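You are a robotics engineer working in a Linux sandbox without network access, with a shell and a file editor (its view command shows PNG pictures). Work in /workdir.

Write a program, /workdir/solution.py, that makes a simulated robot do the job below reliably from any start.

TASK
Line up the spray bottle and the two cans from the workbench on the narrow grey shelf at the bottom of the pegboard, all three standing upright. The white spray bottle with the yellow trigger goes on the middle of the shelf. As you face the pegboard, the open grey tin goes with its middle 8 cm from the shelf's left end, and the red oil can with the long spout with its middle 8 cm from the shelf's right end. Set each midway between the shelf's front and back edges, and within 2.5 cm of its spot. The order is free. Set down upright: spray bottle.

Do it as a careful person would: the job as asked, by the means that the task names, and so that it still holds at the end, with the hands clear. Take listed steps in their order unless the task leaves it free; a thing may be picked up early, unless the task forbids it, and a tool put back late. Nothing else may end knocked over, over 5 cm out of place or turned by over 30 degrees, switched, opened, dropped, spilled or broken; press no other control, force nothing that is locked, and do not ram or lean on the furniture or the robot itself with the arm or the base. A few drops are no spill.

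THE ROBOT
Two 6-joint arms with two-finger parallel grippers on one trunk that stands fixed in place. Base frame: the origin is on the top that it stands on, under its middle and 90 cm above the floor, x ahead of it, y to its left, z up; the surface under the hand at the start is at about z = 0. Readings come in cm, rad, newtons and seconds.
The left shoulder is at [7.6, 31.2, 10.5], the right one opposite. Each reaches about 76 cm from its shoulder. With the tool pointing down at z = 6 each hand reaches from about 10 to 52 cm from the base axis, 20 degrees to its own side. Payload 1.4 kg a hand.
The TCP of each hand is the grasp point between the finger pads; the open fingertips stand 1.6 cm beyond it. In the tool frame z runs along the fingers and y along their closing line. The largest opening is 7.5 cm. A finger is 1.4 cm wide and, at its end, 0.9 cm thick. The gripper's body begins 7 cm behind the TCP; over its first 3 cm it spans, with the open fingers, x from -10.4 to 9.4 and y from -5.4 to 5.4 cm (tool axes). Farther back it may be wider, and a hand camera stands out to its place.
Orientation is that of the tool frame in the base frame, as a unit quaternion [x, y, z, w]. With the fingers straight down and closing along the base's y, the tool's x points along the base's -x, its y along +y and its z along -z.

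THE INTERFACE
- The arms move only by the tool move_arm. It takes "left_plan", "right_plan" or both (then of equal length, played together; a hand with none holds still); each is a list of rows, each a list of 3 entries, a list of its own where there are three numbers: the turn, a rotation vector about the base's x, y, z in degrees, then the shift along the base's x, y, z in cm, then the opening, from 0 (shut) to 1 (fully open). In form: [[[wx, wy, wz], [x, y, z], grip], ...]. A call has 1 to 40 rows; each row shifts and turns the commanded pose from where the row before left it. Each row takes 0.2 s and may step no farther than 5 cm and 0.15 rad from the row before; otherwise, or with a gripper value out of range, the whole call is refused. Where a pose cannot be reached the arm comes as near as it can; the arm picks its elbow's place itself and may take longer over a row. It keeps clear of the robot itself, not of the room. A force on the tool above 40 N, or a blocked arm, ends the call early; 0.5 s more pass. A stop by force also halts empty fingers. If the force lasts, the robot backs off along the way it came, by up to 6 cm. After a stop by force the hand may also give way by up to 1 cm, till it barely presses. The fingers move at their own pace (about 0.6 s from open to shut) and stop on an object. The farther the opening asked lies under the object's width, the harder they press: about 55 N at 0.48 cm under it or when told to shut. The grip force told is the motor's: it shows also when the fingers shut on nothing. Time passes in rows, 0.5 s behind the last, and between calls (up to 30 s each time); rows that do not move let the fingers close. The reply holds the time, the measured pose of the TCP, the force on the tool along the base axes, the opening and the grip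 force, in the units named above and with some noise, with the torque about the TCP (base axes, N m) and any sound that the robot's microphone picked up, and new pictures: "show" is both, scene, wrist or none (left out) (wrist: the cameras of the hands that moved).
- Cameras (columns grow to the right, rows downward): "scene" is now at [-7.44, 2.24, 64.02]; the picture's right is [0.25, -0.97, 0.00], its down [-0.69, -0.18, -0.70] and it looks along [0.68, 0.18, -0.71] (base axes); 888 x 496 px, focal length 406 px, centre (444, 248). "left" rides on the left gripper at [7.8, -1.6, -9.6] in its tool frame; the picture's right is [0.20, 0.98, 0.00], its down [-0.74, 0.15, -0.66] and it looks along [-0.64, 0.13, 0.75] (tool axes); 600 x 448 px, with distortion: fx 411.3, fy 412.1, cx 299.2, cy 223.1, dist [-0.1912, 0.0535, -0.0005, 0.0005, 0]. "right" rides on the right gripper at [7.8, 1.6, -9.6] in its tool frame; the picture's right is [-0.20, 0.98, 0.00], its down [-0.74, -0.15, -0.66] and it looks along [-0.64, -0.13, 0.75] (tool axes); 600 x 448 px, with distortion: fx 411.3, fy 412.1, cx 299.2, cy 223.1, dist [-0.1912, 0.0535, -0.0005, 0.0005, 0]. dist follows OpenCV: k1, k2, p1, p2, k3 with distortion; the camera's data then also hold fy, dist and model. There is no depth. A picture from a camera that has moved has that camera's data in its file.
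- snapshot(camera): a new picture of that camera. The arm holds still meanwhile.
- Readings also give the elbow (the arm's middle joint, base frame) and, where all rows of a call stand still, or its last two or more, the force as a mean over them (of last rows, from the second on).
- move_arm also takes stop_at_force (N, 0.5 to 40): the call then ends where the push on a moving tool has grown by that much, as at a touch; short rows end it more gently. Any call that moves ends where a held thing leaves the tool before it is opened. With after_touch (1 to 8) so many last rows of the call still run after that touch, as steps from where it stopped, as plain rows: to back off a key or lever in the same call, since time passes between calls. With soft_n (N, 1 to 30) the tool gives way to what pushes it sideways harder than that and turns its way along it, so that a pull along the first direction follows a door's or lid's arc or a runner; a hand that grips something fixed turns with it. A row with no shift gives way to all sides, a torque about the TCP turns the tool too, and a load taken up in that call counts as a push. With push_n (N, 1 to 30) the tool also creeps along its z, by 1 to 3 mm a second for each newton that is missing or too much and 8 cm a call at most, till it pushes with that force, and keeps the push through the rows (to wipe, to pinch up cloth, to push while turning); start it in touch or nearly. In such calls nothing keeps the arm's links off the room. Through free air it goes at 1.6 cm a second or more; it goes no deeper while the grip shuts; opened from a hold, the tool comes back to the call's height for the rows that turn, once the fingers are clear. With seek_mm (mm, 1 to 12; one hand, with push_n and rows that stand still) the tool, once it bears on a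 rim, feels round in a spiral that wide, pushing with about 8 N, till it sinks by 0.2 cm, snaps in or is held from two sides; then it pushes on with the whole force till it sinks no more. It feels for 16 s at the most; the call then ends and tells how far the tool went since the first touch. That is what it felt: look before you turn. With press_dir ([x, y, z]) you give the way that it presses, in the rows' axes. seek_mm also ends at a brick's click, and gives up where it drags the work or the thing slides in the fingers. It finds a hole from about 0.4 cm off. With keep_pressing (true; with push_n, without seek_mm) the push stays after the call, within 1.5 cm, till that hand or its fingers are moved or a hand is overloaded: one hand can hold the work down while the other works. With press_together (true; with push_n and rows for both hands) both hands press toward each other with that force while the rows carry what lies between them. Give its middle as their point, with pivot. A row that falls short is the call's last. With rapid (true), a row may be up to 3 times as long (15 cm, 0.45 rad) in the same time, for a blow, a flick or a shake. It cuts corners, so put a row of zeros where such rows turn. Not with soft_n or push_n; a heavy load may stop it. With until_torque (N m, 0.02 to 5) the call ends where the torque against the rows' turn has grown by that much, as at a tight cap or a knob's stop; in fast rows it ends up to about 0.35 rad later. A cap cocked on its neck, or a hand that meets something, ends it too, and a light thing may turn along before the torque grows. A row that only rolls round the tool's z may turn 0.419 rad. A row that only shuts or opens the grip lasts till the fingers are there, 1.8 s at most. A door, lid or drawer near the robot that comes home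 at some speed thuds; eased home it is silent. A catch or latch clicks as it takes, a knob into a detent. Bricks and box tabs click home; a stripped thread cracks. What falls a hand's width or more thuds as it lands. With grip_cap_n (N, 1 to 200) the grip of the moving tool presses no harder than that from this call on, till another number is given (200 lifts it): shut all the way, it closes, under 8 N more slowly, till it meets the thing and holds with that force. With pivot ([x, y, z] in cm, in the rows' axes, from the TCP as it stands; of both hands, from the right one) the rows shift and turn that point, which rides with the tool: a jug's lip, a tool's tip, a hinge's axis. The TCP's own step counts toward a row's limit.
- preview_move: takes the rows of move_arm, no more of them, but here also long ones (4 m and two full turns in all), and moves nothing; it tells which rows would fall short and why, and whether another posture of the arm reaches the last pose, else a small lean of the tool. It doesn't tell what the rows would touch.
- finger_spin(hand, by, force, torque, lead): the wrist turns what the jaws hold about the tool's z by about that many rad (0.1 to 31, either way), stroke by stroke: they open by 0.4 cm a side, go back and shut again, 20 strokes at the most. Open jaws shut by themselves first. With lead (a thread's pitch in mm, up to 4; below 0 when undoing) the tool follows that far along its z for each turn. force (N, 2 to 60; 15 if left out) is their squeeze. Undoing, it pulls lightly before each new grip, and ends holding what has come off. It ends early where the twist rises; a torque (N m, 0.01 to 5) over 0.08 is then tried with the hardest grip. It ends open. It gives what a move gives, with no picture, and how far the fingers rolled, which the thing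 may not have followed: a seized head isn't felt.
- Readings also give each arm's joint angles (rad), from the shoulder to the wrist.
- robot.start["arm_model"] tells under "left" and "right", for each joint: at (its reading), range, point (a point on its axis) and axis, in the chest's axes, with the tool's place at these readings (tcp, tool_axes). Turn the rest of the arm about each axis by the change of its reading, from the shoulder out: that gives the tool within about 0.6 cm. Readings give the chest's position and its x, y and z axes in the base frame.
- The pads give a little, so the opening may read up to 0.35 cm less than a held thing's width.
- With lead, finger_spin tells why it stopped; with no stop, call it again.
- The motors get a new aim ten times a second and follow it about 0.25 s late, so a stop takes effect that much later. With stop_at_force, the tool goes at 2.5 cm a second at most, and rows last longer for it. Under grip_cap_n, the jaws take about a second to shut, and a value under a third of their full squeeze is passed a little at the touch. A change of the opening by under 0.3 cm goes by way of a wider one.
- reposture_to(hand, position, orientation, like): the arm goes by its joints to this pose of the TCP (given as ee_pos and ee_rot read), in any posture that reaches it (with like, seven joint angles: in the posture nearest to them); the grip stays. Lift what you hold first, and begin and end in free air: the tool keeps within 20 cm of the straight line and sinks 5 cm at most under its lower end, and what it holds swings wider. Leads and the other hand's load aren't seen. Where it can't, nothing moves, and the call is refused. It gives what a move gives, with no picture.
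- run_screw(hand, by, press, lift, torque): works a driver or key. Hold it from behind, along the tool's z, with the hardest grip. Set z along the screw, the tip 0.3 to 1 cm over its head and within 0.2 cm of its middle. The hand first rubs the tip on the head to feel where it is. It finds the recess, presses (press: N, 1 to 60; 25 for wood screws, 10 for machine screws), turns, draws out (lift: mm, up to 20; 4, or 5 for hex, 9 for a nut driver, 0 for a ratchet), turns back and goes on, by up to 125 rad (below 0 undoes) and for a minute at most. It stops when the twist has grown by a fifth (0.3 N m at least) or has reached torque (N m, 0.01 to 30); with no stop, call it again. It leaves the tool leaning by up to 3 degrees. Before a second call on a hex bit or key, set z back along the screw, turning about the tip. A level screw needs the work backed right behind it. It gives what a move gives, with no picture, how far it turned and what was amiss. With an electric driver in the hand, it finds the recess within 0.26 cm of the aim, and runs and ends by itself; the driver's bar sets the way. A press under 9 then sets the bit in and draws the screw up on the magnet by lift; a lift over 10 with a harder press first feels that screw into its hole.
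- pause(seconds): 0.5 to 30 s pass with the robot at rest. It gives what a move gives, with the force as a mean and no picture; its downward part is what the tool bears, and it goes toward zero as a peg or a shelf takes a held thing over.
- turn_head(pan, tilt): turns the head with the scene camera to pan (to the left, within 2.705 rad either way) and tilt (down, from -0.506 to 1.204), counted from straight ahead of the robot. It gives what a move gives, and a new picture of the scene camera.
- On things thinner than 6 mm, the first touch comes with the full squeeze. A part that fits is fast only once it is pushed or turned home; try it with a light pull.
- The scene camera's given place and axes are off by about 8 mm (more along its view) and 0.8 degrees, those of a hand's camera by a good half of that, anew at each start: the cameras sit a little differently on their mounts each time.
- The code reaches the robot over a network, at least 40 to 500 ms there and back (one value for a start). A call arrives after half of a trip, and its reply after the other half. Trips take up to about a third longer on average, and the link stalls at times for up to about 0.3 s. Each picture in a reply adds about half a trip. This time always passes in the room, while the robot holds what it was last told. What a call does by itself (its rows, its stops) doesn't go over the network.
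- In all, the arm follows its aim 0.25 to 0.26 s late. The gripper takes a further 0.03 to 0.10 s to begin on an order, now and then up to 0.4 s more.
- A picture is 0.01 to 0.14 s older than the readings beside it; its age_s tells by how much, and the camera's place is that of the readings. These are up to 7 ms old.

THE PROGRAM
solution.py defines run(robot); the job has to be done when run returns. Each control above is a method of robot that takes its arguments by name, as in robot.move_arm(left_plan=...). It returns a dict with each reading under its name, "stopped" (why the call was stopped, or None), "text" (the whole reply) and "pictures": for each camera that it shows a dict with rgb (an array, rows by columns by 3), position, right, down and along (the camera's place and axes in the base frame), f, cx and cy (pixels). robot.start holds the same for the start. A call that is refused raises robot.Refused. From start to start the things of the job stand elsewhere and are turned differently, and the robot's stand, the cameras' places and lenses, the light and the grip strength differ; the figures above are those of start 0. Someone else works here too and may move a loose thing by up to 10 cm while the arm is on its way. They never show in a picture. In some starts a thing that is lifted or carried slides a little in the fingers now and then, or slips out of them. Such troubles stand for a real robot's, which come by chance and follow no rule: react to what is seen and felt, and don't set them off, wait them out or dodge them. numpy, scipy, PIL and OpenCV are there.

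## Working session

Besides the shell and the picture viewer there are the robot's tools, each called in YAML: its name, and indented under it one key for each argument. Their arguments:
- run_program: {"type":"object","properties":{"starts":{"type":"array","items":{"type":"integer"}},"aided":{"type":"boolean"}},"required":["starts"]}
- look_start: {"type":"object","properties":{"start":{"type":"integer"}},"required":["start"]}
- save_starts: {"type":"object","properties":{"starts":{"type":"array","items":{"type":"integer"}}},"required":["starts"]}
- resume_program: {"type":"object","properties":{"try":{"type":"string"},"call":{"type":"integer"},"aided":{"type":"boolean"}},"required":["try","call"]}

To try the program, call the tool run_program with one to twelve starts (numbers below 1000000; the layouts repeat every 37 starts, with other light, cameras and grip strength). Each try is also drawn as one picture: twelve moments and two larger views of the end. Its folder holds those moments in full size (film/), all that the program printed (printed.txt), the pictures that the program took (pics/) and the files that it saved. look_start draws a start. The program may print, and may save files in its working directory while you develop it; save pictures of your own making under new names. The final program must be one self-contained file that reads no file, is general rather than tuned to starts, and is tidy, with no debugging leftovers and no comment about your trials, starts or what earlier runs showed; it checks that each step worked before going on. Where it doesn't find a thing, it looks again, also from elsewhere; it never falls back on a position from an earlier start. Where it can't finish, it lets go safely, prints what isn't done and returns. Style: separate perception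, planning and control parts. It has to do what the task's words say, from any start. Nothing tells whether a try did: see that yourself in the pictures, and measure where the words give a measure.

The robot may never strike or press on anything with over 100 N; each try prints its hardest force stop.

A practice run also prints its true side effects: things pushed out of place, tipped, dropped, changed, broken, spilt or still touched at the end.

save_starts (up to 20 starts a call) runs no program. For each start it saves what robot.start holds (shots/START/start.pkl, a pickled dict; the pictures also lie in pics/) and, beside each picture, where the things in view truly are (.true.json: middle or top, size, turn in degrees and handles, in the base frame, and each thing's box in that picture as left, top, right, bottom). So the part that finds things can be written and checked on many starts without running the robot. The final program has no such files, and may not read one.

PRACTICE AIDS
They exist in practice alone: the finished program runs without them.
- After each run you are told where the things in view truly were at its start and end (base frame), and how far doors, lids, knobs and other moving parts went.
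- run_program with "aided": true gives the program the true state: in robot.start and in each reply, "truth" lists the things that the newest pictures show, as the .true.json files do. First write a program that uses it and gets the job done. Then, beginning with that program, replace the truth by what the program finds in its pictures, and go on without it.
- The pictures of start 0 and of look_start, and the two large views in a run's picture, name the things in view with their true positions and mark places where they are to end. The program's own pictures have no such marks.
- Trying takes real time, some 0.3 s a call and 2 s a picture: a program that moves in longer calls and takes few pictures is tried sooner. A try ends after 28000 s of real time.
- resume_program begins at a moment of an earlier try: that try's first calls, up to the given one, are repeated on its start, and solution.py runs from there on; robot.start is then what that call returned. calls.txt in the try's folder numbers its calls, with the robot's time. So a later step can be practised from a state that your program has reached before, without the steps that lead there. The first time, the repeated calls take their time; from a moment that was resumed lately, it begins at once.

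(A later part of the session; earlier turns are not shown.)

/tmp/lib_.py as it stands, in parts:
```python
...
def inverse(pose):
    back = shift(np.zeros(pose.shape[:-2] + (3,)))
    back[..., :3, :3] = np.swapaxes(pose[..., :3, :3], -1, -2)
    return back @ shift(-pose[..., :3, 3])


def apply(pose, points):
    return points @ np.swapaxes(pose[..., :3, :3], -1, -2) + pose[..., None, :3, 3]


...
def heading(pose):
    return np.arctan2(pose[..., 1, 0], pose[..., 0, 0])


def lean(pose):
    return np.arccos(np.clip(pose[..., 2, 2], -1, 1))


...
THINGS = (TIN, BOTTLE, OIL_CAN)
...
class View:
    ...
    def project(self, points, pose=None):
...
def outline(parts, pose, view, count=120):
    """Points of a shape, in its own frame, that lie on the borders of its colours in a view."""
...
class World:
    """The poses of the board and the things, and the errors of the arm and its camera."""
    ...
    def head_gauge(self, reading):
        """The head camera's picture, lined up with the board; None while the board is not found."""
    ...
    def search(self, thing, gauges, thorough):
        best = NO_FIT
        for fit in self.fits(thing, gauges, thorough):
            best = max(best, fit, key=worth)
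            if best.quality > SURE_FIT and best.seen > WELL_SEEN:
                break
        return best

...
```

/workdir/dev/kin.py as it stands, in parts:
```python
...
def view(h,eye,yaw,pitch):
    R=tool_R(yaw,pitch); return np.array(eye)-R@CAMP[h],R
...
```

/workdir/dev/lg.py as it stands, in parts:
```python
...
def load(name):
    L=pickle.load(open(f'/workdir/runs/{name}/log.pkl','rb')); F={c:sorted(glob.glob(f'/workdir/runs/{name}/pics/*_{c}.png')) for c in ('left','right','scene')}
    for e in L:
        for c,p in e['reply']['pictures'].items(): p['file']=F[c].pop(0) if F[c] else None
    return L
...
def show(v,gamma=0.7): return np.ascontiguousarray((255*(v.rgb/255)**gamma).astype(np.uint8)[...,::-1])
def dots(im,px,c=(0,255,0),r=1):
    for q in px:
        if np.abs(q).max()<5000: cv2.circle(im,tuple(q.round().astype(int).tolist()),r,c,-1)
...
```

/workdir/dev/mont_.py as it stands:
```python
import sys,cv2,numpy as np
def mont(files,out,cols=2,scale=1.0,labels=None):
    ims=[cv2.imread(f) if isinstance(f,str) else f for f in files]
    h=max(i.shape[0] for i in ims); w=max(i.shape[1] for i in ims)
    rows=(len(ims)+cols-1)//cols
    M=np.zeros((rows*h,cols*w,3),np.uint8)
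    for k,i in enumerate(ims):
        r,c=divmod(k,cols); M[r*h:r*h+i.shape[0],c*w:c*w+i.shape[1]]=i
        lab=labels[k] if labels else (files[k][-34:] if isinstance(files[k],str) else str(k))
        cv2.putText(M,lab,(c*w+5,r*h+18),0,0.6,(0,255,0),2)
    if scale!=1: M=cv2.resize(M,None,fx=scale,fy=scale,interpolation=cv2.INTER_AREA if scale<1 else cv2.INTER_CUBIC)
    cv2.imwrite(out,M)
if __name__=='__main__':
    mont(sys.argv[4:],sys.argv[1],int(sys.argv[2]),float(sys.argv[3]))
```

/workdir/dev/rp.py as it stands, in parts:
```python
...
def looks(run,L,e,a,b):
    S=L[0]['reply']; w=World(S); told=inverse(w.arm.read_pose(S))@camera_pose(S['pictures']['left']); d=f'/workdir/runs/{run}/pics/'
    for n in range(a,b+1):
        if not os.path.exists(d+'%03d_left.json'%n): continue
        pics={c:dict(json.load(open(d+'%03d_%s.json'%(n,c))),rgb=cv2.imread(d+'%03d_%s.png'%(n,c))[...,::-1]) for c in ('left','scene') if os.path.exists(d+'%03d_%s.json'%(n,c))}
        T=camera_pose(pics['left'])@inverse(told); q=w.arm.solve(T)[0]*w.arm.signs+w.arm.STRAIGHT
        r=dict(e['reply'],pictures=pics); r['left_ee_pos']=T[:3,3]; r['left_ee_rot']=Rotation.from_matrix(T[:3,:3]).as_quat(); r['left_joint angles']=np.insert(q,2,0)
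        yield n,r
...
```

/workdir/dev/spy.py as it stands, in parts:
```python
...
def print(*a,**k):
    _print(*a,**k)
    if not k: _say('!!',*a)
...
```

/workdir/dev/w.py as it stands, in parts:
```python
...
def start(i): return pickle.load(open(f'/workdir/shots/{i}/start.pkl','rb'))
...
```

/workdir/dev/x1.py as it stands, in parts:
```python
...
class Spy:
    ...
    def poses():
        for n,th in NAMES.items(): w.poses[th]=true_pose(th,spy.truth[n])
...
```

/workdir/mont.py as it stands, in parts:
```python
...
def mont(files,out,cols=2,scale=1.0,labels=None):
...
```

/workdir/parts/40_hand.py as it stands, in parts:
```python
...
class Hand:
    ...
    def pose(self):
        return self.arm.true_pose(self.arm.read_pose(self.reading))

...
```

```bash
cd /workdir && ls runs/041_start219/pics | tr '\n' ' ' | cut -c1-3000; echo; cat dev/lg.py; cat dev/spy.py; cat mk.sh; ls dev
```

```text
000_left.json 000_left.png 000_right.json 000_right.png 000_scene.json 000_scene.png 001_scene.json 001_scene.png 005_scene.json 005_scene.png 007_scene.json 007_scene.png 009_left.json 009_left.png 010_left.json 010_left.png 010_scene.json 010_scene.png 014_left.json 014_left.png 014_scene.json 014_scene.png 016_left.json 016_left.png 016_scene.json 016_scene.png 019_left.json 019_left.png 019_scene.json 019_scene.png 022_left.json 022_left.png 022_scene.json 022_scene.png 026_left.json 026_left.png 028_left.json 028_left.png 031_left.json 031_left.png 033_left.json 033_left.png 036_left.json 036_left.png 036_scene.json 036_scene.png 038_left.json 038_left.png 038_scene.json 038_scene.png 041_left.json 041_left.png 041_scene.json 041_scene.png 044_left.json 044_left.png 044_scene.json 044_scene.png 046_left.json 046_left.png 046_scene.json 046_scene.png 048_left.json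 048_left.png 048_scene.json 048_scene.png 050_left.json 050_left.png 050_scene.json 050_scene.png 052_left.json 052_left.png 052_scene.json 052_scene.png 056_left.json 056_left.png 056_scene.json 056_scene.png 058_left.json 058_left.png 058_scene.json 058_scene.png 061_left.json 061_left.png 063_left.json 063_left.png 066_left.json 066_left.png 068_left.json 068_left.png 068_scene.json 068_scene.png 070_left.json 070_left.png 070_scene.json 070_scene.png 072_left.json 072_left.png 072_scene.json 072_scene.png 075_left.json 075_left.png 075_scene.json 075_scene.png 078_left.json 078_left.png 078_scene.json 078_scene.png 084_left.json 084_left.png 084_scene.json 084_scene.png 086_left.json 086_left.png 086_scene.json 086_scene.png 088_left.json 088_left.png 088_scene.json 088_scene.png 090_left.json 090_left.png 090_scene.json 090_scene.png 092_left.json 092_left.png 092_scene.json 092_scene.png 093_scene.json 093_scene.png 094_scene.json 094_scene.png 095_scene.json 095_scene.png 096_scene.json 096_scene.png 097_scene.json 097_scene.png 098_scene.json 098_scene.png 101_left.json 101_left.png 101_scene.json 101_scene.png 103_left.json 103_left.png 103_scene.json 103_scene.png 105_left.json 105_left.png 105_scene.json 105_scene.png 107_left.json 107_left.png 107_scene.json 107_scene.png 113_left.json 113_left.png 115_left.json 115_left.png 118_left.json 118_left.png 123_left.json 123_left.png 123_scene.json 123_scene.png 126_left.json 126_left.png 126_scene.json 126_scene.png 128_left.json 128_left.png 128_scene.json 128_scene.png 130_left.json 130_left.png 130_scene.json 130_scene.png 133_left.json 133_left.png 133_scene.json 133_scene.png 136_left.json 136_left.png 136_scene.json 136_scene.png 139_left.json 139_left.png 139_scene.json 139_scene.png 143_left.json 143_left.png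 143_scene.json 143_scene.png 145_left.json 145_left.png 145_scene.json 145_scene.png 147_left.json 147_left.png 147_scene.json 147_scene.png 150_left.json 150_left.png 150_scene.json 150_scene.png 152_left.json 152_left.png 152_scene.json 152_scene.png 154_left.json 154_left.png 154_scene.json 154_scene.png 156_l

from w import *
from mont_ import mont
np.set_printoptions(suppress=True,precision=2,linewidth=200)
D=np.array([1,1,1,57.3,57.3,57.3]); BY={t.name:t for t in THINGS}; TN={x:n for n,x in NAMES.items()}
def load(name):
    L=pickle.load(open(f'/workdir/runs/{name}/log.pkl','rb')); F={c:sorted(glob.glob(f'/workdir/runs/{name}/pics/*_{c}.png')) for c in ('left','right','scene')}
    for e in L:
        for c,p in e['reply']['pictures'].items(): p['file']=F[c].pop(0) if F[c] else None
    return L
def reading(name,e):
    r=dict(e['reply']); r['pictures']={c:dict(p,rgb=cv2.imread(p['file'])[...,::-1]) for c,p in r['pictures'].items()}
    return r
def world_at(L,e):
    w=World(L[0]['reply']); w.board=e['board']; w.mount=e['mount']; w.arm.error=e['error'].copy(); w.arm_covariance=e['cov'].copy(); w.poses={BY[n]:P for n,P in e['poses'].items()}
    return w
def show(v,gamma=0.7): return np.ascontiguousarray((255*(v.rgb/255)**gamma).astype(np.uint8)[...,::-1])
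def dots(im,px,c=(0,255,0),r=1):
    for q in px:
        if np.abs(q).max()<5000: cv2.circle(im,tuple(q.round().astype(int).tolist()),r,c,-1)
def co(P):
    c=tool_coords(P); c[3:]=np.degrees(c[3:]); return c.round(1)


# ---- dev: logging
import pickle, time, sys, traceback
_NAMES={'nut tin':TIN,'degreaser spray bottle':BOTTLE,'oil can':OIL_CAN}
_out=open('log.txt','w'); _log=[]; _S={'truth':{},'n':0,'job':None}
def _say(*a): print(*a,file=_out,flush=True)
def _co(P):
    c=tool_coords(P); c[3:]=np.degrees(c[3:]); return c.round(1)
def _where():
    f=sys._getframe(2); names=[]
    while f:
        if isinstance(f.f_locals.get('self'),Job): names.append(f.f_code.co_name+':%d'%f.f_lineno)
        f=f.f_back
    return '/'.join(n.split(':')[0] for n in names[::-1][1:])
def _note(r):
    for x in r.get('truth') or []: _S['truth'][x['name']]=dict(x,n=_S['n'])
class _Spy:
    def __init__(s,robot): s.r=robot; s.start=robot.start; s.Refused=robot.Refused; _note(robot.start); s.keep('start',{},robot.start,'')
    def keep(s,name,k,r,tag):
        j=_S['job']; slim={a:b for a,b in r.items() if a not in('pictures','text')}
        slim['pictures']={c:{a:b for a,b in p.items() if a!='rgb'} for c,p in r.get('pictures',{}).items()}
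        st={} if j is None else dict(command=j.hand.command,lead=j.hand.lead,weight=j.hand.weight,opening=j.hand.opening,error=j.world.arm.error.copy(),mount=j.world.mount,board=j.world.board,grip=j.grip,thing=j.transfer and j.transfer.thing.name,grasp=j.transfer and j.transfer.grasp,poses={t.name:P for t,P in j.world.poses.items()},cov=j.world.arm_covariance.copy())
        _log.append(dict(n=_S['n'],tag=tag,call=name,rows=len(k.get('left_plan',[])),reply=slim,truth=dict(_S['truth']),**st))
    def __getattr__(s,n):
        def f(**k):
            r=getattr(s.r,n)(**k); _S['n']+=1; _note(r); tag=_where(); s.keep(n,k,r,tag); j=_S['job']
            snd=[l for l in r['text'].split('\n') if 'sound' in l or 'heard' in l or 'out of reach' in l]
            P=j.world.tool(r)
            _say(_S['n'],'t%.0f'%r['t'],tag,'rows',len(k.get('left_plan',[])),k.get('show',''),_co(P),'w',r['left_grip_width'],'lead',np.degrees(j.hand.lead).round(1),'F',np.round(r['left_contact_force']),r['stopped'] or '',*snd)
            return r
        return f
def _vs(th,P):
    t=_S['truth'].get([n for n,x in _NAMES.items() if x is th][0]); sh=_S['truth'].get('pegboard shelf'); b=_S['job'].world.board
    if t is None: return ''
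    c=apply(P,np.array([-.8*(th is BOTTLE),0,th.height/2]))[0]
    off=0 if sh is None else np.r_[b[:2,3]-np.array(sh['top'][:2])-[5,0],0]
    return 'err %s tilt %.1f/%d yaw %.0f true %s%s'%((c-off-t['centre']).round(2),np.degrees(lean(P)),t['tilt'],np.degrees(wrap(heading(P)-deg(t['yaw']))),t['centre'],'' if t['n']==_S['n'] else ' OLD')
def _wrap(cls,name,show):
    old=getattr(cls,name)
    def new(self,*a,**k):
        t0=time.time(); r=old(self,*a,**k); s=show(self,a,r)
        if s: _say('     ',name,s,'%.1fs'%(time.time()-t0))
        return r
    setattr(cls,name,new)
_fit=lambda w,a,f:'%s q%.2f s%.2f %s'%(a[0].name[:3],f.quality,f.seen,_vs(a[0],f.pose))
_wrap(World,'sight',_fit); _wrap(World,'search',lambda w,a,f:_fit(w,a,f) if a[2] or f.quality>.6 and f.seen>.5 else '')
_wrap(World,'sight_held',lambda w,a,f:_fit(w,a,f)+' ng%d grip %s'%(len(a[2]),(difference(inverse(f.pose)@w.tool(a[3]),_S['job'].transfer.grasp)*[1,1,1,57.3,57.3,57.3]).round(1)))
_wrap(World,'fit_resting',lambda w,a,f:_fit(w,a,f) if a[3]==0.4 and (f.quality<0.7 or f.seen<.5) else '')
_wrap(World,'hand_gauge',lambda w,a,g:'holes %d doubt %s'%(_S['holes'],(w.tool_doubt(a[0])*[1,1,1,57.3,57.3,57.3]).round(1)))
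_reg=register
def register(*a):
    r=_reg(*a); _S['holes']=0 if r is None else r[2]; return r
_choose=choose_transfer
def choose_transfer(w,things):
    p=_choose(w,things)
    if p: _say('== transfer',p.thing.name,'cost %.0f'%p.cost,_co(w.poses[p.thing]@p.grasp),'->',_co(p.target@p.grasp))
    return p
_print=print
def print(*a,**k):
    _print(*a,**k)
    if not k: _say('!!',*a)
_init=Job.__init__
def _new_init(self,robot): _init(self,robot); _S['job']=self
Job.__init__=_new_init
_run=run
def run(robot):
    np.set_printoptions(suppress=True,precision=2,linewidth=200)
    try: _run(_Spy(robot))
    except Exception: _say(traceback.format_exc()); raise
    finally: pickle.dump(_log,open('log.pkl','wb'))
#!/bin/sh
cd /workdir; cat parts/*.py "$@" > solution.py; OMP_NUM_THREADS=1 python -c "import solution"; rm -rf __pycache__
bak
cam.py
chk.py
d1.py
e1.py
e2.py
e3.py
ed.py
errs.pkl
ex.sh
f1.py
f2.py
fm.py
g1.py
g2.py
h1.py
h2.py
h3.py
h4.py
hc.py
he.py
hj.py
hj2.py
hs.py
hv1.py
hv2.py
kin.py
lat.py
lg.py
m0.py
m1.py
mont_.py
o1.py
off.py
p1.py
p10.py
p11.py
p12.py
p13.py
p14.py
p15.py
p16.py
p17.py
p18.py
p19.py
p2.py
p20.py
p21.py
p22.py
p3.py
p4.py
p5.py
p6.py
p7.py
p8.py
p9.py
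q1.py
q2.py
q3.py
q4.py
q5.py
r1.py
r2.py
r3.py
rp.py
s1.py
s2.py
s3.py
s4.py
s5.py
s6.py
s7.py
s8.py
sag.py
sm.py
spy.py
t1.py
t2.py
t3.py
t4.py
t5.py
t6.py
t7.py
t8.py
t9.py
tin.py
tip.py
v1.py
vis.py
w.py
why.py
x1.py
x2.py
z1.py
z2.py
z3.py
z4.py
z5.py
z6.py
z7.py
z8.py
z9.py
```

```bash
cd /workdir && cat parts/20_see.py parts/22_fit.py
```

```text
# =============================================================================
# Perception
# =============================================================================

DIRECTIONS = unit(np.array([d for d in itertools.product((-1, 0, 1), repeat=3) if any(d)], float))


def camera_pose(picture):
    axes = np.array([picture["right"], picture["down"], picture["along"]], float).T
    return rigid(Rotation.from_matrix(axes), picture["position"])


def sample(image, pixels):
    """Interpolated values of an image at an array of pixels."""
    flat = pixels.reshape(-1, 2).astype(np.float32)
    padded = np.resize(flat, (len(flat) // 1024 + 1, 1024, 2))
    values = cv2.remap(image, padded, None, cv2.INTER_LINEAR, borderMode=cv2.BORDER_REPLICATE)
    return values.reshape((-1,) + image.shape[2:])[:len(flat)].reshape(pixels.shape[:-1] + image.shape[2:])


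class View:
    """A picture with the pose of its camera and a mask of what the robot leaves free."""

    def __init__(self, picture, pose):
        self.pose = pose
        self.rgb = np.asarray(picture["rgb"], np.float32)
        self.focal = np.array([picture["f"], picture.get("fy", picture["f"])], float)
        self.centre = np.array([picture["cx"], picture["cy"]], float)
        self.distortion = np.array(picture.get("dist", [0] * 5), float)
        self.free = np.zeros(self.rgb.shape[:2], np.float32)
        self.free[2:-2, 2:-2] = 1
        self.shade = np.log(cv2.GaussianBlur(self.rgb.mean(2), (0, 0), 0.7) + 8)

    def project(self, points, pose=None):
        local = apply(inverse(self.pose if pose is None else pose), points)
        depth = np.maximum(local[..., 2], 0.2 * np.hypot(local[..., 0], local[..., 1]) + 1e-6)
        x, y = local[..., 0] / depth, local[..., 1] / depth
        if self.distortion.any():
            k1, k2, p1, p2, k3 = self.distortion
            r2 = x * x + y * y
            gain = 1 + r2 * (k1 + r2 * (k2 + r2 * k3)) + 2 * p1 * y + 2 * p2 * x
            x, y = x * gain + p2 * r2, y * gain + p1 * r2
        return np.stack([x, y], -1) * self.focal + self.centre

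    def rays(self, pixels):
        """Directions through the pixels, in the camera's frame."""
        flat = cv2.undistortPointsIter(((pixels - self.centre) / self.focal).reshape(-1, 1, 2), np.eye(3),
                                       self.distortion, None, None, (cv2.TERM_CRITERIA_COUNT, 20, 0))
        return np.c_[flat[:, 0], np.ones(len(flat))]

    def hide(self, centres, radii):
        """Take the hull of some spheres out of the free mask."""
        points = (centres[:, None] + np.reshape(radii, (-1, 1, 1)) * DIRECTIONS).reshape(-1, 3)
        local = apply(inverse(self.pose), points)
        pixels = self.project(points[local[:, 2] > 0.45 * np.hypot(local[:, 0], local[:, 1])])
        if len(pixels):
            cv2.fillConvexPoly(self.free, cv2.convexHull(np.rint(pixels).astype(np.int32)), 0)

    def without(self, hulls, margin):
        """A copy of the view that is blind behind the hulls of some sets of points."""
        view = copy.copy(self)
        view.free = self.free.copy()
        for points in hulls:
            view.hide(points, margin)
        return view

    def shows(self, pixels):
        return sample(self.free, pixels) > 0.99


# ---- The pegboard's holes ------------------------------------------------------

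def on_board(flat):
    return np.insert(np.asarray(flat, float), 0, 0, axis=-1)


def hit_board(rays, camera):
    """Where rays of a camera, posed in the board frame, meet the board's face."""
    rays = rays @ camera[:3, :3].T
    return camera[1:3, 3] - rays[:, 1:] * camera[0, 3] / rays[:, :1]


def find_holes(view, camera, half_width):
    """Pixels and places of the dark dots on the picture, flattened onto the board's face."""
    cell = 1 / 6
    places = np.stack(np.meshgrid(np.arange(-half_width, half_width, cell), np.arange(10, 82, cell)), -1)
    pixels = view.project(on_board(places), camera)
    shade = sample(view.shade, pixels)
    smooth = cv2.GaussianBlur(shade, (0, 0), 1.5)
    darkest = (smooth == cv2.erode(smooth, np.ones((7, 7)))) & view.shows(pixels)
    rows, columns = np.nonzero(darkest[7:-7, 7:-7])
    rows, columns = rows[:, None] + 7, columns[:, None] + 7
    angles = np.linspace(0, 2 * np.pi, 12, endpoint=False)
    around = (rows + np.rint(6.5 * np.sin(angles)).astype(int),
              columns + np.rint(6.5 * np.cos(angles)).astype(int))
    ring = smooth[around]
    dot = ((ring.min(1) - smooth[rows, columns][:, 0] > 0.04) & (np.ptp(ring, axis=1) < 0.2)
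           & view.shows(pixels[around]).all(1))
    down, across = np.mgrid[-4:5, -4:5].reshape(2, -1)
    patch = rows[dot] + down, columns[dot] + across
    weights = np.clip(np.median(ring[dot], axis=1, keepdims=True) - shade[patch] - 0.02, 1e-6, None)
    return (weights[..., None] * places[patch]).sum(1) / weights.sum(1, keepdims=True)


def number_holes(places):
    """The largest patch of dots that lie a pitch apart: their indices, and columns and rows."""
    tree, links = cKDTree(places), [[] for _ in places]
    for step in np.eye(2, dtype=int):
        misses, others = tree.query(places + HOLE_PITCH * step)
        for k in np.flatnonzero(misses < 0.7):
            links[k].append((others[k], step))
            links[others[k]].append((k, -step))
    left, best = set(range(len(places))), {}
    while len(left) > len(best):
        queue = [left.pop()]
        patch = {queue[0]: np.zeros(2, int)}
        for k in queue:
            for other, step in links[k]:
                if other not in patch:
                    patch[other] = patch[k] + step
                    queue.append(other)
        left -= set(patch)
        best = max(best, patch, key=len)
    return list(best), np.array(list(best.values()))


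def hole_place(columns, rows):
    return FIRST_HOLE + HOLE_PITCH * np.stack([columns, rows], -1)


def probe_holes(view, camera, columns, rows):
    """How clearly a dark dot shows at places of the grid, from 0 to 1, and whether they are in sight."""
    probes = np.array([[0, 0], [0.9, 0], [-0.9, 0], [0, 0.9], [0, -0.9]])
    pixels = view.project(on_board(hole_place(columns, rows)[..., None, :] + probes), camera)
    shade = sample(view.shade, pixels)
    depth = np.sort(shade[..., 1:] - shade[..., :1], axis=-1)[..., 1]
    return np.clip(depth / 0.12, 0, 1), view.shows(pixels).all(-1)


def edge_evidence(view, camera, offsets):
    """Log odds that the board's outline fits the picture if the camera is shifted by whole holes."""
    across, up = reach = np.abs(offsets).max(0)
    dots, seen = probe_holes(view, camera, *np.mgrid[-across:HOLE_COLUMNS + across, -up:HOLE_ROWS + up])
    votes = seen * (3 * dots - 1.2)
    return np.array([votes[column:column + HOLE_COLUMNS, row:row + HOLE_ROWS].sum()
                     for column, row in reach - offsets])


def register(view, camera, doubt, clutter=()):
    """Correct a camera's pose in the board frame by the holes that it sees.

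    Doubt is how far off it may be along the board, in y and z.  Holes that are
    missing behind the clutter's hulls do not count as the board's edge.  Gives
    the pose, its information matrix and the count of holes, or None if too few show.
    """
    places = find_holes(view, camera, 45 + 2 * doubt[0])
    if len(places) < 10:
        return None
    used, numbers = number_holes(places)
    if len(used) < 8 or np.ptp(numbers, axis=0).min() < 1:
        return None
    rays = view.rays(view.project(on_board(places), camera))
    numbers = numbers + np.rint(np.median((places[used] - FIRST_HOLE) / HOLE_PITCH - numbers, axis=0))
    step, leeway = np.zeros(6), np.array([10, 10, 10, 0.1, 0.1, 0.1])

    def misfit(step):
        misses = hit_board(rays[used], nudge(camera, step)) - FIRST_HOLE - HOLE_PITCH * numbers
        return np.r_[misses.ravel() / 0.07, step / leeway]

    for _ in range(3):
        fit = least_squares(misfit, step, loss="soft_l1", x_scale=leeway)
        step = fit.x
        counted = (hit_board(rays, nudge(camera, step)) - FIRST_HOLE) / HOLE_PITCH
        used = np.flatnonzero(HOLE_PITCH * np.linalg.norm(counted - np.rint(counted), axis=1) < 0.3)
        numbers = np.rint(counted[used])
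    if len(used) < max(8, 0.5 * len(places)):
        return None
    reach = np.ceil(3 * np.asarray(doubt) / HOLE_PITCH + np.abs(step[1:3]) / HOLE_PITCH).astype(int)
    offsets = np.mgrid[-reach[0]:reach[0] + 1, -reach[1]:reach[1] + 1].reshape(2, -1).T
    surprise = 0.5 * (((step[1:3] + HOLE_PITCH * offsets) / doubt) ** 2).sum(1)
    evidence = edge_evidence(view.without(clutter, 1.0), nudge(camera, step), offsets)
    step[1:3] += HOLE_PITCH * offsets[np.argmax(evidence - surprise)]
    return nudge(camera, step), fit.jac.T @ fit.jac, len(used)


# ---- Outlines ------------------------------------------------------------------

COLOURS = ("red", "yellow", "white", "grey", "hollow", "steel", "dark")
Outline = namedtuple("Outline", "points normals depths colours weights length")
Fit = namedtuple("Fit", "pose quality seen")
NO_FIT = Fit(np.eye(4), 0.0, 0.0)


def ramp(values, zero, one):
    return np.clip((values - zero) / (one - zero), 0, 1)


def board_white(view, camera):
    """The colour of the board beside the holes that show, for a camera posed in the board frame."""
    columns, rows = np.mgrid[1:HOLE_COLUMNS - 2, 5:HOLE_ROWS - 2]
    dots, seen = probe_holes(view, camera, columns, rows)
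    pixels = view.project(on_board(hole_place(columns + 0.5, rows + 0.5)), camera)
    values = sample(view.rgb, pixels)[seen & (dots > 0.7) & view.shows(pixels)]
    values = values[values.max(1) < 254]
    if len(values) < 30:
        return None
    bright = values.mean(1)
    return np.median(values[bright >= np.percentile(bright, 40)], axis=0)


def colour_likeness(rgb, white, leeway):
    """How much each pixel looks like each of the COLOURS, from 0 to 1, with some leeway for the light."""
    red, green, blue = np.moveaxis(np.log((rgb + 8) / (white + 8)), -1, 0)
    light, warm, yellow = (red + green + blue) / 3, red - green, green - blue
    tint = np.abs(warm + yellow - 0.03) - 0.15 * leeway
    neutral, dim = ramp(tint, 0.24, 0.12), ramp(light - leeway, -0.05, -0.35)
    likeness = {"red": ramp(warm - yellow + 0.2 * leeway, 0.1, 0.4),
                "yellow": ramp(yellow - warm + 0.3 * leeway, 0.2, 0.5),
                "white": neutral * ramp(light + leeway, -0.9, -0.4),
                "grey": neutral * dim * ramp(light, -1.9, -1.4),
                "hollow": neutral * dim,
                "steel": ramp(tint, 0.4, 0.2),
                "dark": ramp(light, -0.5, -0.9)}
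    return np.stack([likeness[colour] for colour in COLOURS], -1)


def outline(parts, pose, view, count=120):
    """Points of a shape, in its own frame, that lie on the borders of its colours in a view."""
    eye = apply(inverse(pose), view.pose[:3, 3])[0]
    parts = [part for part in parts if len(part.rings) > 1 or part.rings[0, 0, 2] < eye[2]]
    parts.sort(key=lambda part: -np.linalg.norm(part.rings.mean((0, 1)) - eye))
    corners = [part.rings.reshape(-1, 3) for part in parts]
    ahead = unit(sum(unit(points - eye).mean(0) for points in corners))
    right = unit(np.cross(ahead, [0.01, 0.02, 1]))
    axes = np.c_[right, np.cross(ahead, right), ahead]

    def flatten(points):
        local = (points - eye) @ axes
        return (local[:, :2] / np.maximum(local[:, 2:], 0.2 * np.linalg.norm(local, axis=1, keepdims=True))
                ).astype(np.float32)

    # Paint the parts from back to front, as seen by a camera that faces the shape.
    rims = [points[cv2.convexHull(flatten(points), returnPoints=False)[:, 0]] for points in corners]
    hulls = [flatten(rim) for rim in rims]
    low, zoom = np.vstack(hulls).min(0), 480 / np.ptp(np.vstack(hulls), axis=0).max()
    canvas = np.full((500, 500), -1, np.int8)
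    for part, hull in zip(parts, hulls):
        cv2.fillConvexPoly(canvas, np.rint(((hull - low) * zoom + 10) * 8).astype(np.int32),
                           COLOURS.index(part.colour), shift=3)
    spacing = sum(cv2.arcLength(hull, True) for hull in hulls) / (6 * count)
    rows = []
    for part, rim, hull in zip(parts, rims, hulls):
        sides, colour = np.roll(hull, -1, axis=0) - hull, COLOURS.index(part.colour)
        way = np.r_[0, np.cumsum(np.linalg.norm(sides, axis=1))]
        stops = np.arange(min(spacing, way[-1]) / 2, way[-1], spacing)
        side = np.searchsorted(way, stops) - 1
        along = (np.roll(rim, -1, axis=0) - rim)[side]
        points = rim[side] + ((stops - way[side]) / np.diff(way)[side])[:, None] * along
        spots, outward = (flatten(points) - low) * zoom + 10, unit(sides[side][:, ::-1] * [1, -1])
        inside, outside = (canvas[tuple(np.rint(spots + step * outward).astype(int).clip(0, 499).T[::-1])]
                           for step in (-1.0, 3.0))
        depth = view.focal[0] * min(cv2.minAreaRect(hull)[1]) / 2
        rows.append(np.c_[points, along, np.tile([depth, colour], (len(points), 1))]
                    [(inside == colour) & (outside != colour)])
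    rows = np.vstack(rows)

    # Keep an even sample of those in and around the picture.
    pixels = view.project(apply(pose, rows[:, :3]))
    near = np.flatnonzero((np.abs(pixels - view.centre) < view.centre + 40).all(1))
    kept = near[::max(1, len(near) // count)] if len(near) else np.arange(1)
    weights = np.where(rows[:, 7] < 2, 2.0, 1.0)
    share = weights[near].sum() / weights.sum()
    rows, pixels, weights = rows[kept], pixels[kept], weights[kept]
    along = view.project(apply(pose, rows[:, :3] + 0.01 * rows[:, 3:6])) - pixels
    return Outline(rows[:, :3], unit(along[:, ::-1] * [1, -1]), rows[:, 6], rows[:, 7].astype(int),
                   share * weights / weights.sum(), len(near) * spacing * view.focal[0])


class Gauge:
    """Measures how well outlines lie on the edges of one view."""

    def __init__(self, view, white, leeway=0.0):
        self.view, self.white, self.leeway = view, white.astype(np.float32), leeway
        self.levels = {}

    def without(self, hulls):
        gauge = copy.copy(self)
        gauge.view = self.view.without(hulls, 0.25)
        return gauge

    def level(self, blur):
        if blur not in self.levels:
            rgb = cv2.GaussianBlur(self.view.rgb, (0, 0), 0.5 * blur)
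            self.levels[blur] = rgb, colour_likeness(rgb, self.white, self.leeway)
        return self.levels[blur]

    def edges(self, shape, pixels, blur, gap):
        """Contrast across the outline at the pixels, and how well the colour inside it suits."""
        rgb, likeness = self.level(blur)
        step = np.minimum(gap, np.maximum(shape.depths, 0.6))[:, None] * shape.normals
        inside, outside = sample(rgb, pixels - step), sample(rgb, pixels + gap * shape.normals)
        change = inside - outside
        grey = change.mean(-1, keepdims=True)
        contrast = np.linalg.norm(grey + 2.5 * (change - grey), axis=-1) / self.white.mean()
        deeper = pixels - np.minimum(blur + 1.0, shape.depths)[:, None] * shape.normals
        spots = np.rint(deeper).astype(int).clip(0, np.array(rgb.shape[1::-1]) - 1)
        return contrast, likeness[spots[..., 1], spots[..., 0], shape.colours]

    def support(self, shape, poses, blur):
        """For each pose: the outline's weighted agreement with the picture, and the weight in sight."""
        pixels = self.view.project(apply(poses, shape.points))
        contrast, suits = self.edges(shape, pixels, blur, blur)
        seen = self.view.shows(pixels) * shape.weights
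        return (seen * suits * contrast ** 2 / (contrast ** 2 + 0.012)).sum(-1), seen.sum(-1)

    def matches(self, shape, pose, reach):
        """The best edge within reach of each outline point: its pixel and how far to trust it."""
        offsets = np.arange(-reach, reach + 0.01, 0.5)
        pixels = self.view.project(apply(pose, shape.points))
        contrast, suits = self.edges(shape, pixels + offsets[:, None, None] * shape.normals, 1.2, 0.8)
        strength = contrast * (suits + 0.05)
        peak = np.argmax(strength * np.exp(-0.5 * (offsets[:, None] / reach) ** 2), axis=0)
        near = np.abs(offsets[:, None] - offsets[peak]) <= 1.0
        mass = near * contrast ** 3 + 1e-9
        found = pixels + ((offsets[:, None] * mass).sum(0) / mass.sum(0))[:, None] * shape.normals
        best = strength[peak, np.arange(len(peak))]
        return found, self.view.shows(pixels) * self.view.shows(found) * best ** 2 / (best ** 2 + 0.005)


def merit(support, seen):
    return support - 0.4 * seen


def worth(fit):
    return merit(fit.quality * fit.seen, fit.seen)


def vary(anchor, steps):
    """Rigid motions by steps that are given in the anchor's frame."""
    motion = shift(steps[..., :3])
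    motion[..., :3, :3] = Rotation.from_rotvec(steps[..., 3:]).as_matrix()
    return anchor @ motion @ inverse(anchor)


def judge(parts, pose, gauges):
    """How well a shape at a pose agrees with the views, and how much of it they show."""
    support, seen = np.sum([gauge.support(outline(parts, pose, gauge.view), pose, 1.6)
                            for gauge in gauges], axis=0)
    return Fit(pose, support / max(seen, 1e-6), seen)


def fit_shape(parts, guess, gauges, spread, anchor=None):
    """Fit a shape whose pose is known to within a spread, given in the anchor's frame."""
    anchor, spread = guess if anchor is None else anchor, np.asarray(spread, float)
    rng = np.random.default_rng(0)
    free = np.flatnonzero(spread)
    basis = np.diag(spread)[free]

    def posed(values):
        return vary(anchor, values @ basis) @ guess

    # First close in by trying poses, on pictures that are blurred less and less.
    mean, scatter = np.zeros(len(free)), 1.4 * np.eye(len(free))
    for count in (1200, 500, 400, 300, 300):
        trials = mean + rng.normal(size=(count, len(free))) @ scatter
        poses, scores = posed(trials), -0.004 * (trials ** 2).sum(1)
        for gauge in gauges:
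            shape = outline(parts, posed(mean), gauge.view, 70)
            sway = gauge.view.project(apply(poses[:40], shape.points)).std(0).mean()
            blur = next(blur for blur in (8, 5, 3, 1.6) if blur < max(sway / 3, 2))
            scores += merit(*gauge.support(shape, poses, blur))
        best = trials[np.argsort(-scores)[:12]]
        mean = np.average(best, axis=0, weights=np.arange(12, 0, -1) ** 2)
        scatter = np.linalg.cholesky(np.cov(best.T).reshape(scatter.shape) + 0.06 * scatter.T @ scatter).T

    # Then pull the outline onto the nearest edges.
    for reach in (4.0, 3.0, 2.5, 2.0):
        poses = posed(mean + 0.01 * np.vstack([np.zeros(len(free)), np.eye(len(free))]))
        slopes, misses, trusts = [], [], []
        for gauge in gauges:
            shape = outline(parts, poses[0], gauge.view, 240)
            found, trust = gauge.matches(shape, poses[0], reach)
            off = ((found - gauge.view.project(apply(poses, shape.points))) * shape.normals).sum(-1)
            slopes.append((off[0] - off[1:]).T / 0.01)
            misses.append(off[0])
            # Errors of the model are shared by many points, so a view's weight is limited.
            trusts.append(trust * min(0.25, 8.0 / (trust.sum() + 1e-6)))
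        slopes, misses, trusts = np.vstack(slopes), np.concatenate(misses), np.concatenate(trusts)
        step = np.zeros(len(free))
        for _ in range(5):
            weights = trusts / (1 + ((misses - slopes @ step) / (0.4 * reach)) ** 2)
            step = np.linalg.solve(slopes.T * weights @ slopes + np.eye(len(free)),
                                   slopes.T * weights @ misses - mean)
        mean = mean + step
    return judge(parts, posed(mean), gauges)


def best_turn(parts, pose, gauges):
    """The pose turned about its upright axis so that the most of the parts' outline lies on edges."""
    def evidence(pose):
        shapes = [outline(parts, pose, gauge.view, 60) for gauge in gauges]
        return sum(np.sqrt(shape.length) * merit(*gauge.support(shape, pose, 1.6))
                   for gauge, shape in zip(gauges, shapes))

    return max(pose @ turn(2, deg(np.arange(0, 360, 6))), key=evidence)


def likely_places(parts, stances, places, gauge, count, blur=3):
    """Of all stances at all places, a few distinct poses that suit a view best."""
    tiles = np.unique(np.floor(places[:, :2] / 15), axis=0, return_inverse=True)[1].ravel()
    poses, scores = [], []
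    for tile in range(tiles.max() + 1):
        here = places[tiles == tile]
        for stance in stances:
            shape = outline(parts, shift(here.mean(0)) @ stance, gauge.view, 50)
            trials = shift(here) @ stance
            score = merit(*gauge.support(shape, trials, blur))
            poses.append(trials[np.argsort(-score)[:5]])
            scores.append(-np.sort(-score)[:5])
    poses = np.concatenate(poses)[np.argsort(-np.concatenate(scores))]
    chosen = []
    while len(poses) and len(chosen) < count:
        chosen.append(poses[0])
        other_stance = np.abs(poses[:, 2, :3] - poses[0, 2, :3]).max(1) > 0.5
        poses = poses[other_stance | (distance(poses, poses[0]) > 3)]
    return chosen
```

save_starts:
  starts: [219]

```text
shots/219: start.pkl, pics/000_scene.true.json, pics/000_right.true.json, pics/000_left.true.json
```

```bash
cd /workdir && cat dev/w.py dev/why.py dev/mont_.py; cat runs/041_start219/pics/048_scene.json; python - <<'E'
import cv2,numpy as np
d='/workdir/runs/041_start219/pics/'
ims=[cv2.resize(cv2.imread(d+n),(600,448)) if 'left' in n else cv2.resize(cv2.imread(d+n)[100:400,150:552],(600,448)) for n in ['033_left.png','036_left.png','038_left.png','041_left.png','044_left.png','048_scene.png']]
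cv2.imwrite('/tmp/a.png',np.vstack([np.hstack(ims[:3]),np.hstack(ims[3:])]))
E
```

```text
import pickle,sys,time,json,glob
import numpy as np
src=''.join(open(f).read() for f in sorted(glob.glob('/workdir/parts/[123]*.py')))
import os
with open('/tmp/lib_%d'%os.getpid(),'w') as _f: _f.write(src)
os.replace('/tmp/lib_%d'%os.getpid(),'/tmp/lib_.py'); sys.path.insert(0,'/tmp'); sys.dont_write_bytecode=True
from lib_ import *
import lib_
NAMES={'nut tin':TIN,'degreaser spray bottle':BOTTLE,'oil can':OIL_CAN}
def truth(i):
    T={}
    for c in ['left','right','scene']:
        for t in json.load(open(f'/workdir/shots/{i}/pics/000_{c}.true.json'))['things']: T[t['name']]=t
    if 'pegboard shelf' not in T:
        s=T['bench scale']['centre']; T['pegboard shelf']={'top':[s[0]+5.4,s[1]+67,25.8]}
    return T
def true_pose(th,t):
    P=shift([t['centre'][0],t['centre'][1],t['foot_top_z'][0]])@turn(2,deg(t['yaw']))
    return P@shift([0.8,0,0]) if th is BOTTLE else P
def start(i): return pickle.load(open(f'/workdir/shots/{i}/start.pkl','rb'))
class W: pass
def true_world(i):
    s=start(i); T=truth(i); w=W(); w.vain_grasps=[]; w.arm=Arm(s,'left'); r=Arm(s,'right')
    c,rad=r.spheres(r.read_joints(s),7.5); w.idle_spheres=np.c_[c,rad]
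    t=T['pegboard shelf']['top']; w.board=shift([t[0]+5,t[1],0])
    w.poses={th:true_pose(th,T[n]) for n,th in NAMES.items()}
    return w,s
from p17 import *
def why(sp,T,load=None):
    a=sp.arm; q,slack=a.joints_for(T); c,r=a.spheres(q,sp.opening); b=apply(sp.to_board,c); out={}
    for n,bx in (('sup',SUPPORTS),('obs',sp.obstacles)):
        g=box_distance(b,bx,20)-r; out[n]=(g.min(),g.argmin())
    for t,f in sp.things: g=t.gap(apply(f,c))-r; out[t.name[:3]]=(g.min(),g.argmin())
    g=c[:,2]-r; out['bench']=(1.5*g.min(),g.argmin())
    return 'slack %.2f '%slack+' '.join('%s %.1f#%d'%(k,*v) for k,v in out.items() if v[0]<2.5)+' '+str(np.degrees(q).round())
if __name__=='__main__':
  print(len(UPPER_ARM),len(FOREARM),len(WRIST),len(PALM),len(HAND_CAMERA))
  th=OIL_CAN; h=HOLDS[th][0]
  for k in (0,16,18):
   for withb in (1,0):
    w=noisy(5,k)
    if withb: w.poses[BOTTLE]=shelf_spot(w,BOTTLE)
    sp=Space(w,h.narrow,th); goals=turned(shelf_spot(w,th)[None],np.eye(4),15); T=(goals[:,None]@h.grasps).reshape(-1,4,4); cg=access_cost(w,h,goals,h.grasps).ravel()
    g=np.minimum(sp.clearance(T),sp.clearance(shift([0,0,3.6])@T)); print('#',k,withb,cg.min(),co(T[cg.argmin()]))
    seen=set()
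    for j in np.argsort(-g):
        key=tuple(co(T[j]).round())
        if key in seen: continue
        seen.add(key); print('  ',co(T[j]),'%.2f'%g[j],why(sp,T[j]),'|',why(sp,shift([0,0,3.6])@T[j]))
        if len(seen)>1: break
  w=noisy(34,15); th=TIN; h=HOLDS[th][0]; sp=Space(w,h.wide,th); T=w.poses[th]@h.grasps; g=np.minimum(sp.clearance(T),sp.clearance(shift([0,0,.9])@T))
  for j in np.argsort(-g)[:4]: print('  ',co(T[j]),'%.2f'%g[j],why(sp,T[j]),'|',why(sp,shift([0,0,.9])@T[j]))
import sys,cv2,numpy as np
def mont(files,out,cols=2,scale=1.0,labels=None):
    ims=[cv2.imread(f) if isinstance(f,str) else f for f in files]
    h=max(i.shape[0] for i in ims); w=max(i.shape[1] for i in ims)
    rows=(len(ims)+cols-1)//cols
    M=np.zeros((rows*h,cols*w,3),np.uint8)
    for k,i in enumerate(ims):
        r,c=divmod(k,cols); M[r*h:r*h+i.shape[0],c*w:c*w+i.shape[1]]=i
        lab=labels[k] if labels else (files[k][-34:] if isinstance(files[k],str) else str(k))
        cv2.putText(M,lab,(c*w+5,r*h+18),0,0.6,(0,255,0),2)
    if scale!=1: M=cv2.resize(M,None,fx=scale,fy=scale,interpolation=cv2.INTER_AREA if scale<1 else cv2.INTER_CUBIC)
    cv2.imwrite(out,M)
if __name__=='__main__':
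    mont(sys.argv[4:],sys.argv[1],int(sys.argv[2]),float(sys.argv[3]))
{"position": [-7.27, 3.18, 64.83], "right": [0.3431, -0.9393, 0.0], "down": [-0.606, -0.2214, -0.764], "along": [0.7176, 0.2621, -0.6452], "f": 317.3, "cx": 444.0, "cy": 248.0, "age_s": 0.026}
```

View /tmp/a.png

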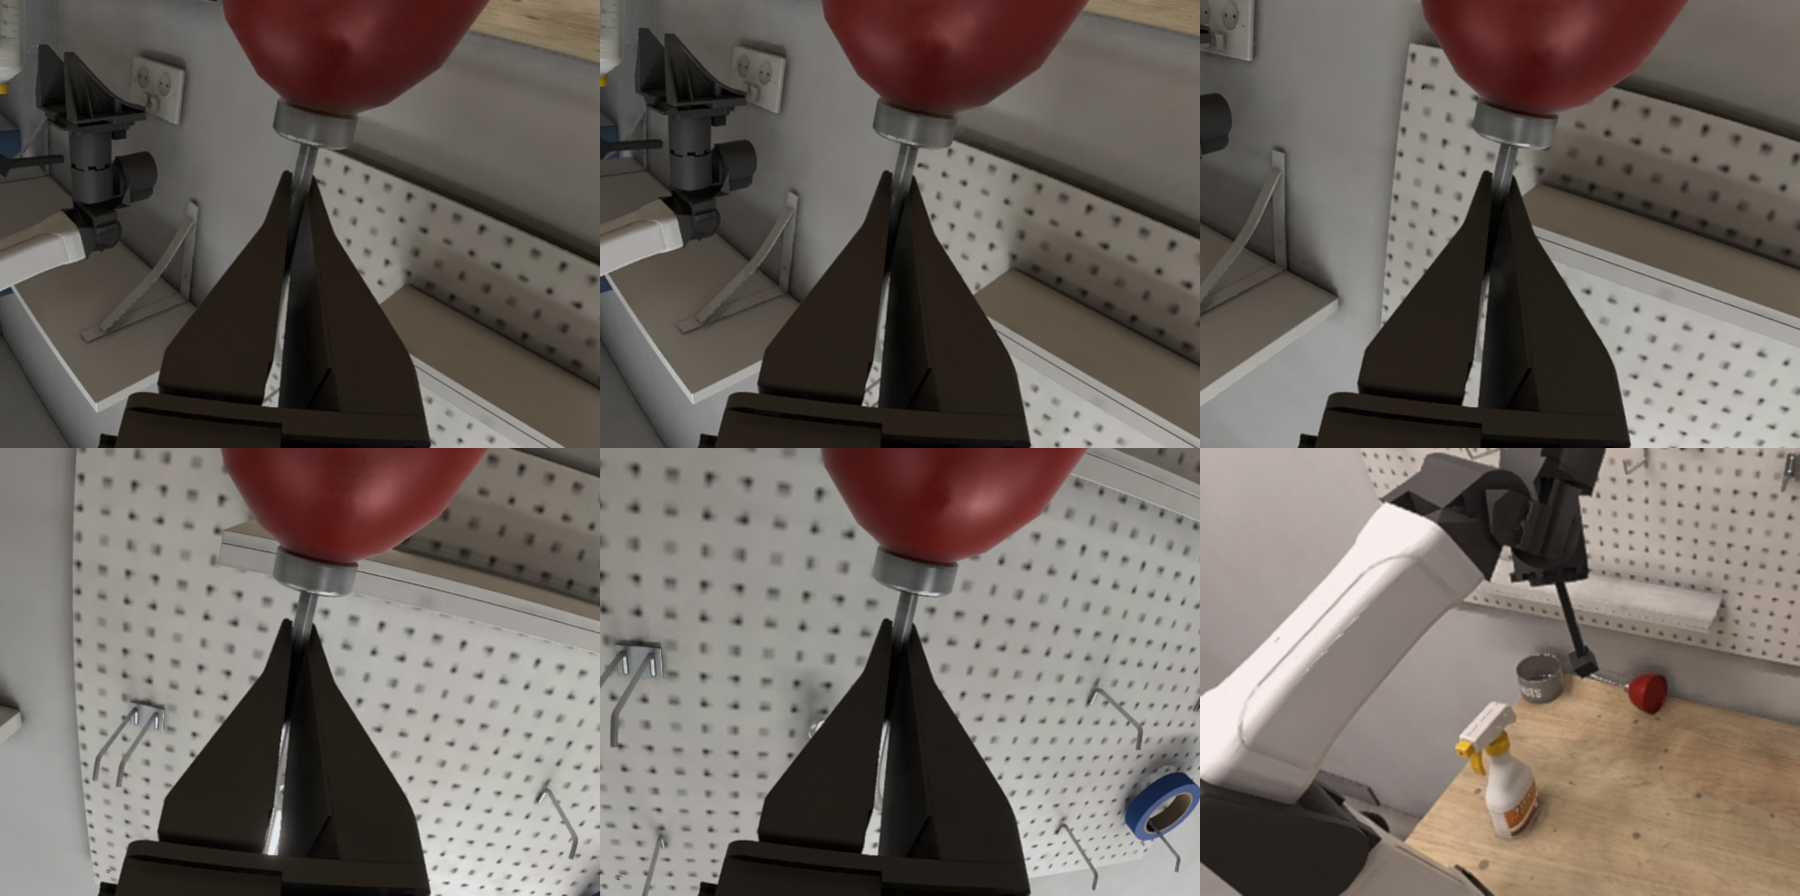

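```bash
cd /workdir/dev && cat > a1.py <<'E'
from lg import *
from rp import looks
S=start(219); w=World(S); d='/workdir/runs/041_start219/pics/'
def pic(n,c): return dict(json.load(open(d+'%03d_%s.json'%(n,c))),rgb=cv2.imread(d+'%03d_%s.png'%(n,c))[...,::-1])
r=dict(S,pictures={'scene':pic(1,'scene')}); w.head_gauge(r); print(w.board[:3,3],np.degrees(heading(w.board)))
files=sorted(int(os.path.basename(f)[:3]) for f in glob.glob(d+'*_left.json'))
print(files)
L=[dict(reply=S)]
for n,r in looks('041_start219',L,L[0],1,400):
    if n in (52,56,92,files[-1]) and 'scene' in r['pictures']:
        g=w.head_gauge(r); w.poses={}
        for th in THINGS:
            f=w.search(th,[g],True); print(n,th.name,'q%.2f s%.2f'%(f.quality,f.seen),(inverse(w.board)@f.pose)[:3,3].round(1),'lean %.0f'%np.degrees(lean(f.pose)),'axis',f.pose[:3,2].round(2),'bend',f.pose[:3,0].round(2))
            if f.quality>.5: w.poses[th]=f.pose
        im=show(g.view)
        for th,P in w.poses.items(): dots(im,g.view.project(apply(P,outline(th.parts,P,g.view).points)),r=0)
        cv2.imwrite('/tmp/b%d.png'%n,cv2.resize(im[120:330,300:560],None,fx=3,fy=3,interpolation=cv2.INTER_CUBIC))
        pickle.dump((w.board,{t.name:P for t,P in w.poses.items()}),open('/tmp/st219_%d.pkl'%n,'wb'))
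mont(sorted(glob.glob('/tmp/b[0-9]*.png')),'/tmp/a.png',2)
E
rm -f /tmp/b[0-9]*.png; OMP_NUM_THREADS=1 python a1.py
```

```text
[56.88 36.36  0.  ] 0.558989278123863
[0, 9, 10, 14, 16, 19, 22, 26, 28, 31, 33, 36, 38, 41, 44, 46, 48, 50, 52, 56, 58, 61, 63, 66, 68, 70, 72, 75, 78, 84, 86, 88, 90, 92, 101, 103, 105, 107, 113, 115, 118, 123, 126, 128, 130, 133, 136, 139, 143, 145, 147, 150, 152, 154, 156, 158, 160, 163, 165, 167, 169, 172, 174, 176, 178, 180, 182, 184, 186, 188, 190, 193, 196, 200, 202, 204, 206, 208]
52 grey tin q0.73 s1.00 [-4.4  9.7  0. ] lean 0 axis [0. 0. 1.] bend [1. 0. 0.]
52 spray bottle q0.72 s1.00 [-31.7  -1.    0. ] lean 0 axis [0. 0. 1.] bend [1.   0.02 0.  ]
52 oil can q0.89 s1.00 [ -2.4 -14.4   3.9] lean 94 axis [ 0.09  0.99 -0.08] bend [ 0.88 -0.12 -0.47]
56 grey tin q0.70 s1.00 [-4.4  9.7  0. ] lean 0 axis [0. 0. 1.] bend [1. 0. 0.]
56 spray bottle q0.70 s1.00 [-31.7  -1.1   0. ] lean 0 axis [0. 0. 1.] bend [1.   0.02 0.  ]
56 oil can q0.89 s1.00 [ -2.3 -14.4   3.9] lean 95 axis [ 0.09  0.99 -0.08] bend [ 0.88 -0.12 -0.47]
92 grey tin q0.49 s1.00 [-0.8  6.4  4.3] lean 91 axis [-0.96  0.26 -0.02] bend [ 0.02 -0.   -1.  ]
92 spray bottle q0.69 s0.59 [-13.7   4.3   0. ] lean 0 axis [0. 0. 1.] bend [ 1.   -0.02  0.  ]
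92 oil can q0.89 s1.00 [ -2.6 -14.4   4.1] lean 96 axis [ 0.13  0.99 -0.1 ] bend [ 0.83 -0.17 -0.53]
208 grey tin q0.73 s0.81 [-4.8 15.5 25.8] lean 2 axis [0.03 0.   1.  ] bend [ 1.   -0.   -0.03]
208 spray bottle q0.74 s0.94 [-4.9 -0.  25.8] lean 1 axis [0.01 0.   1.  ] bend [ 1.    0.04 -0.01]
208 oil can q0.89 s1.00 [ -2.3 -14.4   3.9] lean 94 axis [ 0.07  0.99 -0.08] bend [ 0.88 -0.1  -0.46]
```

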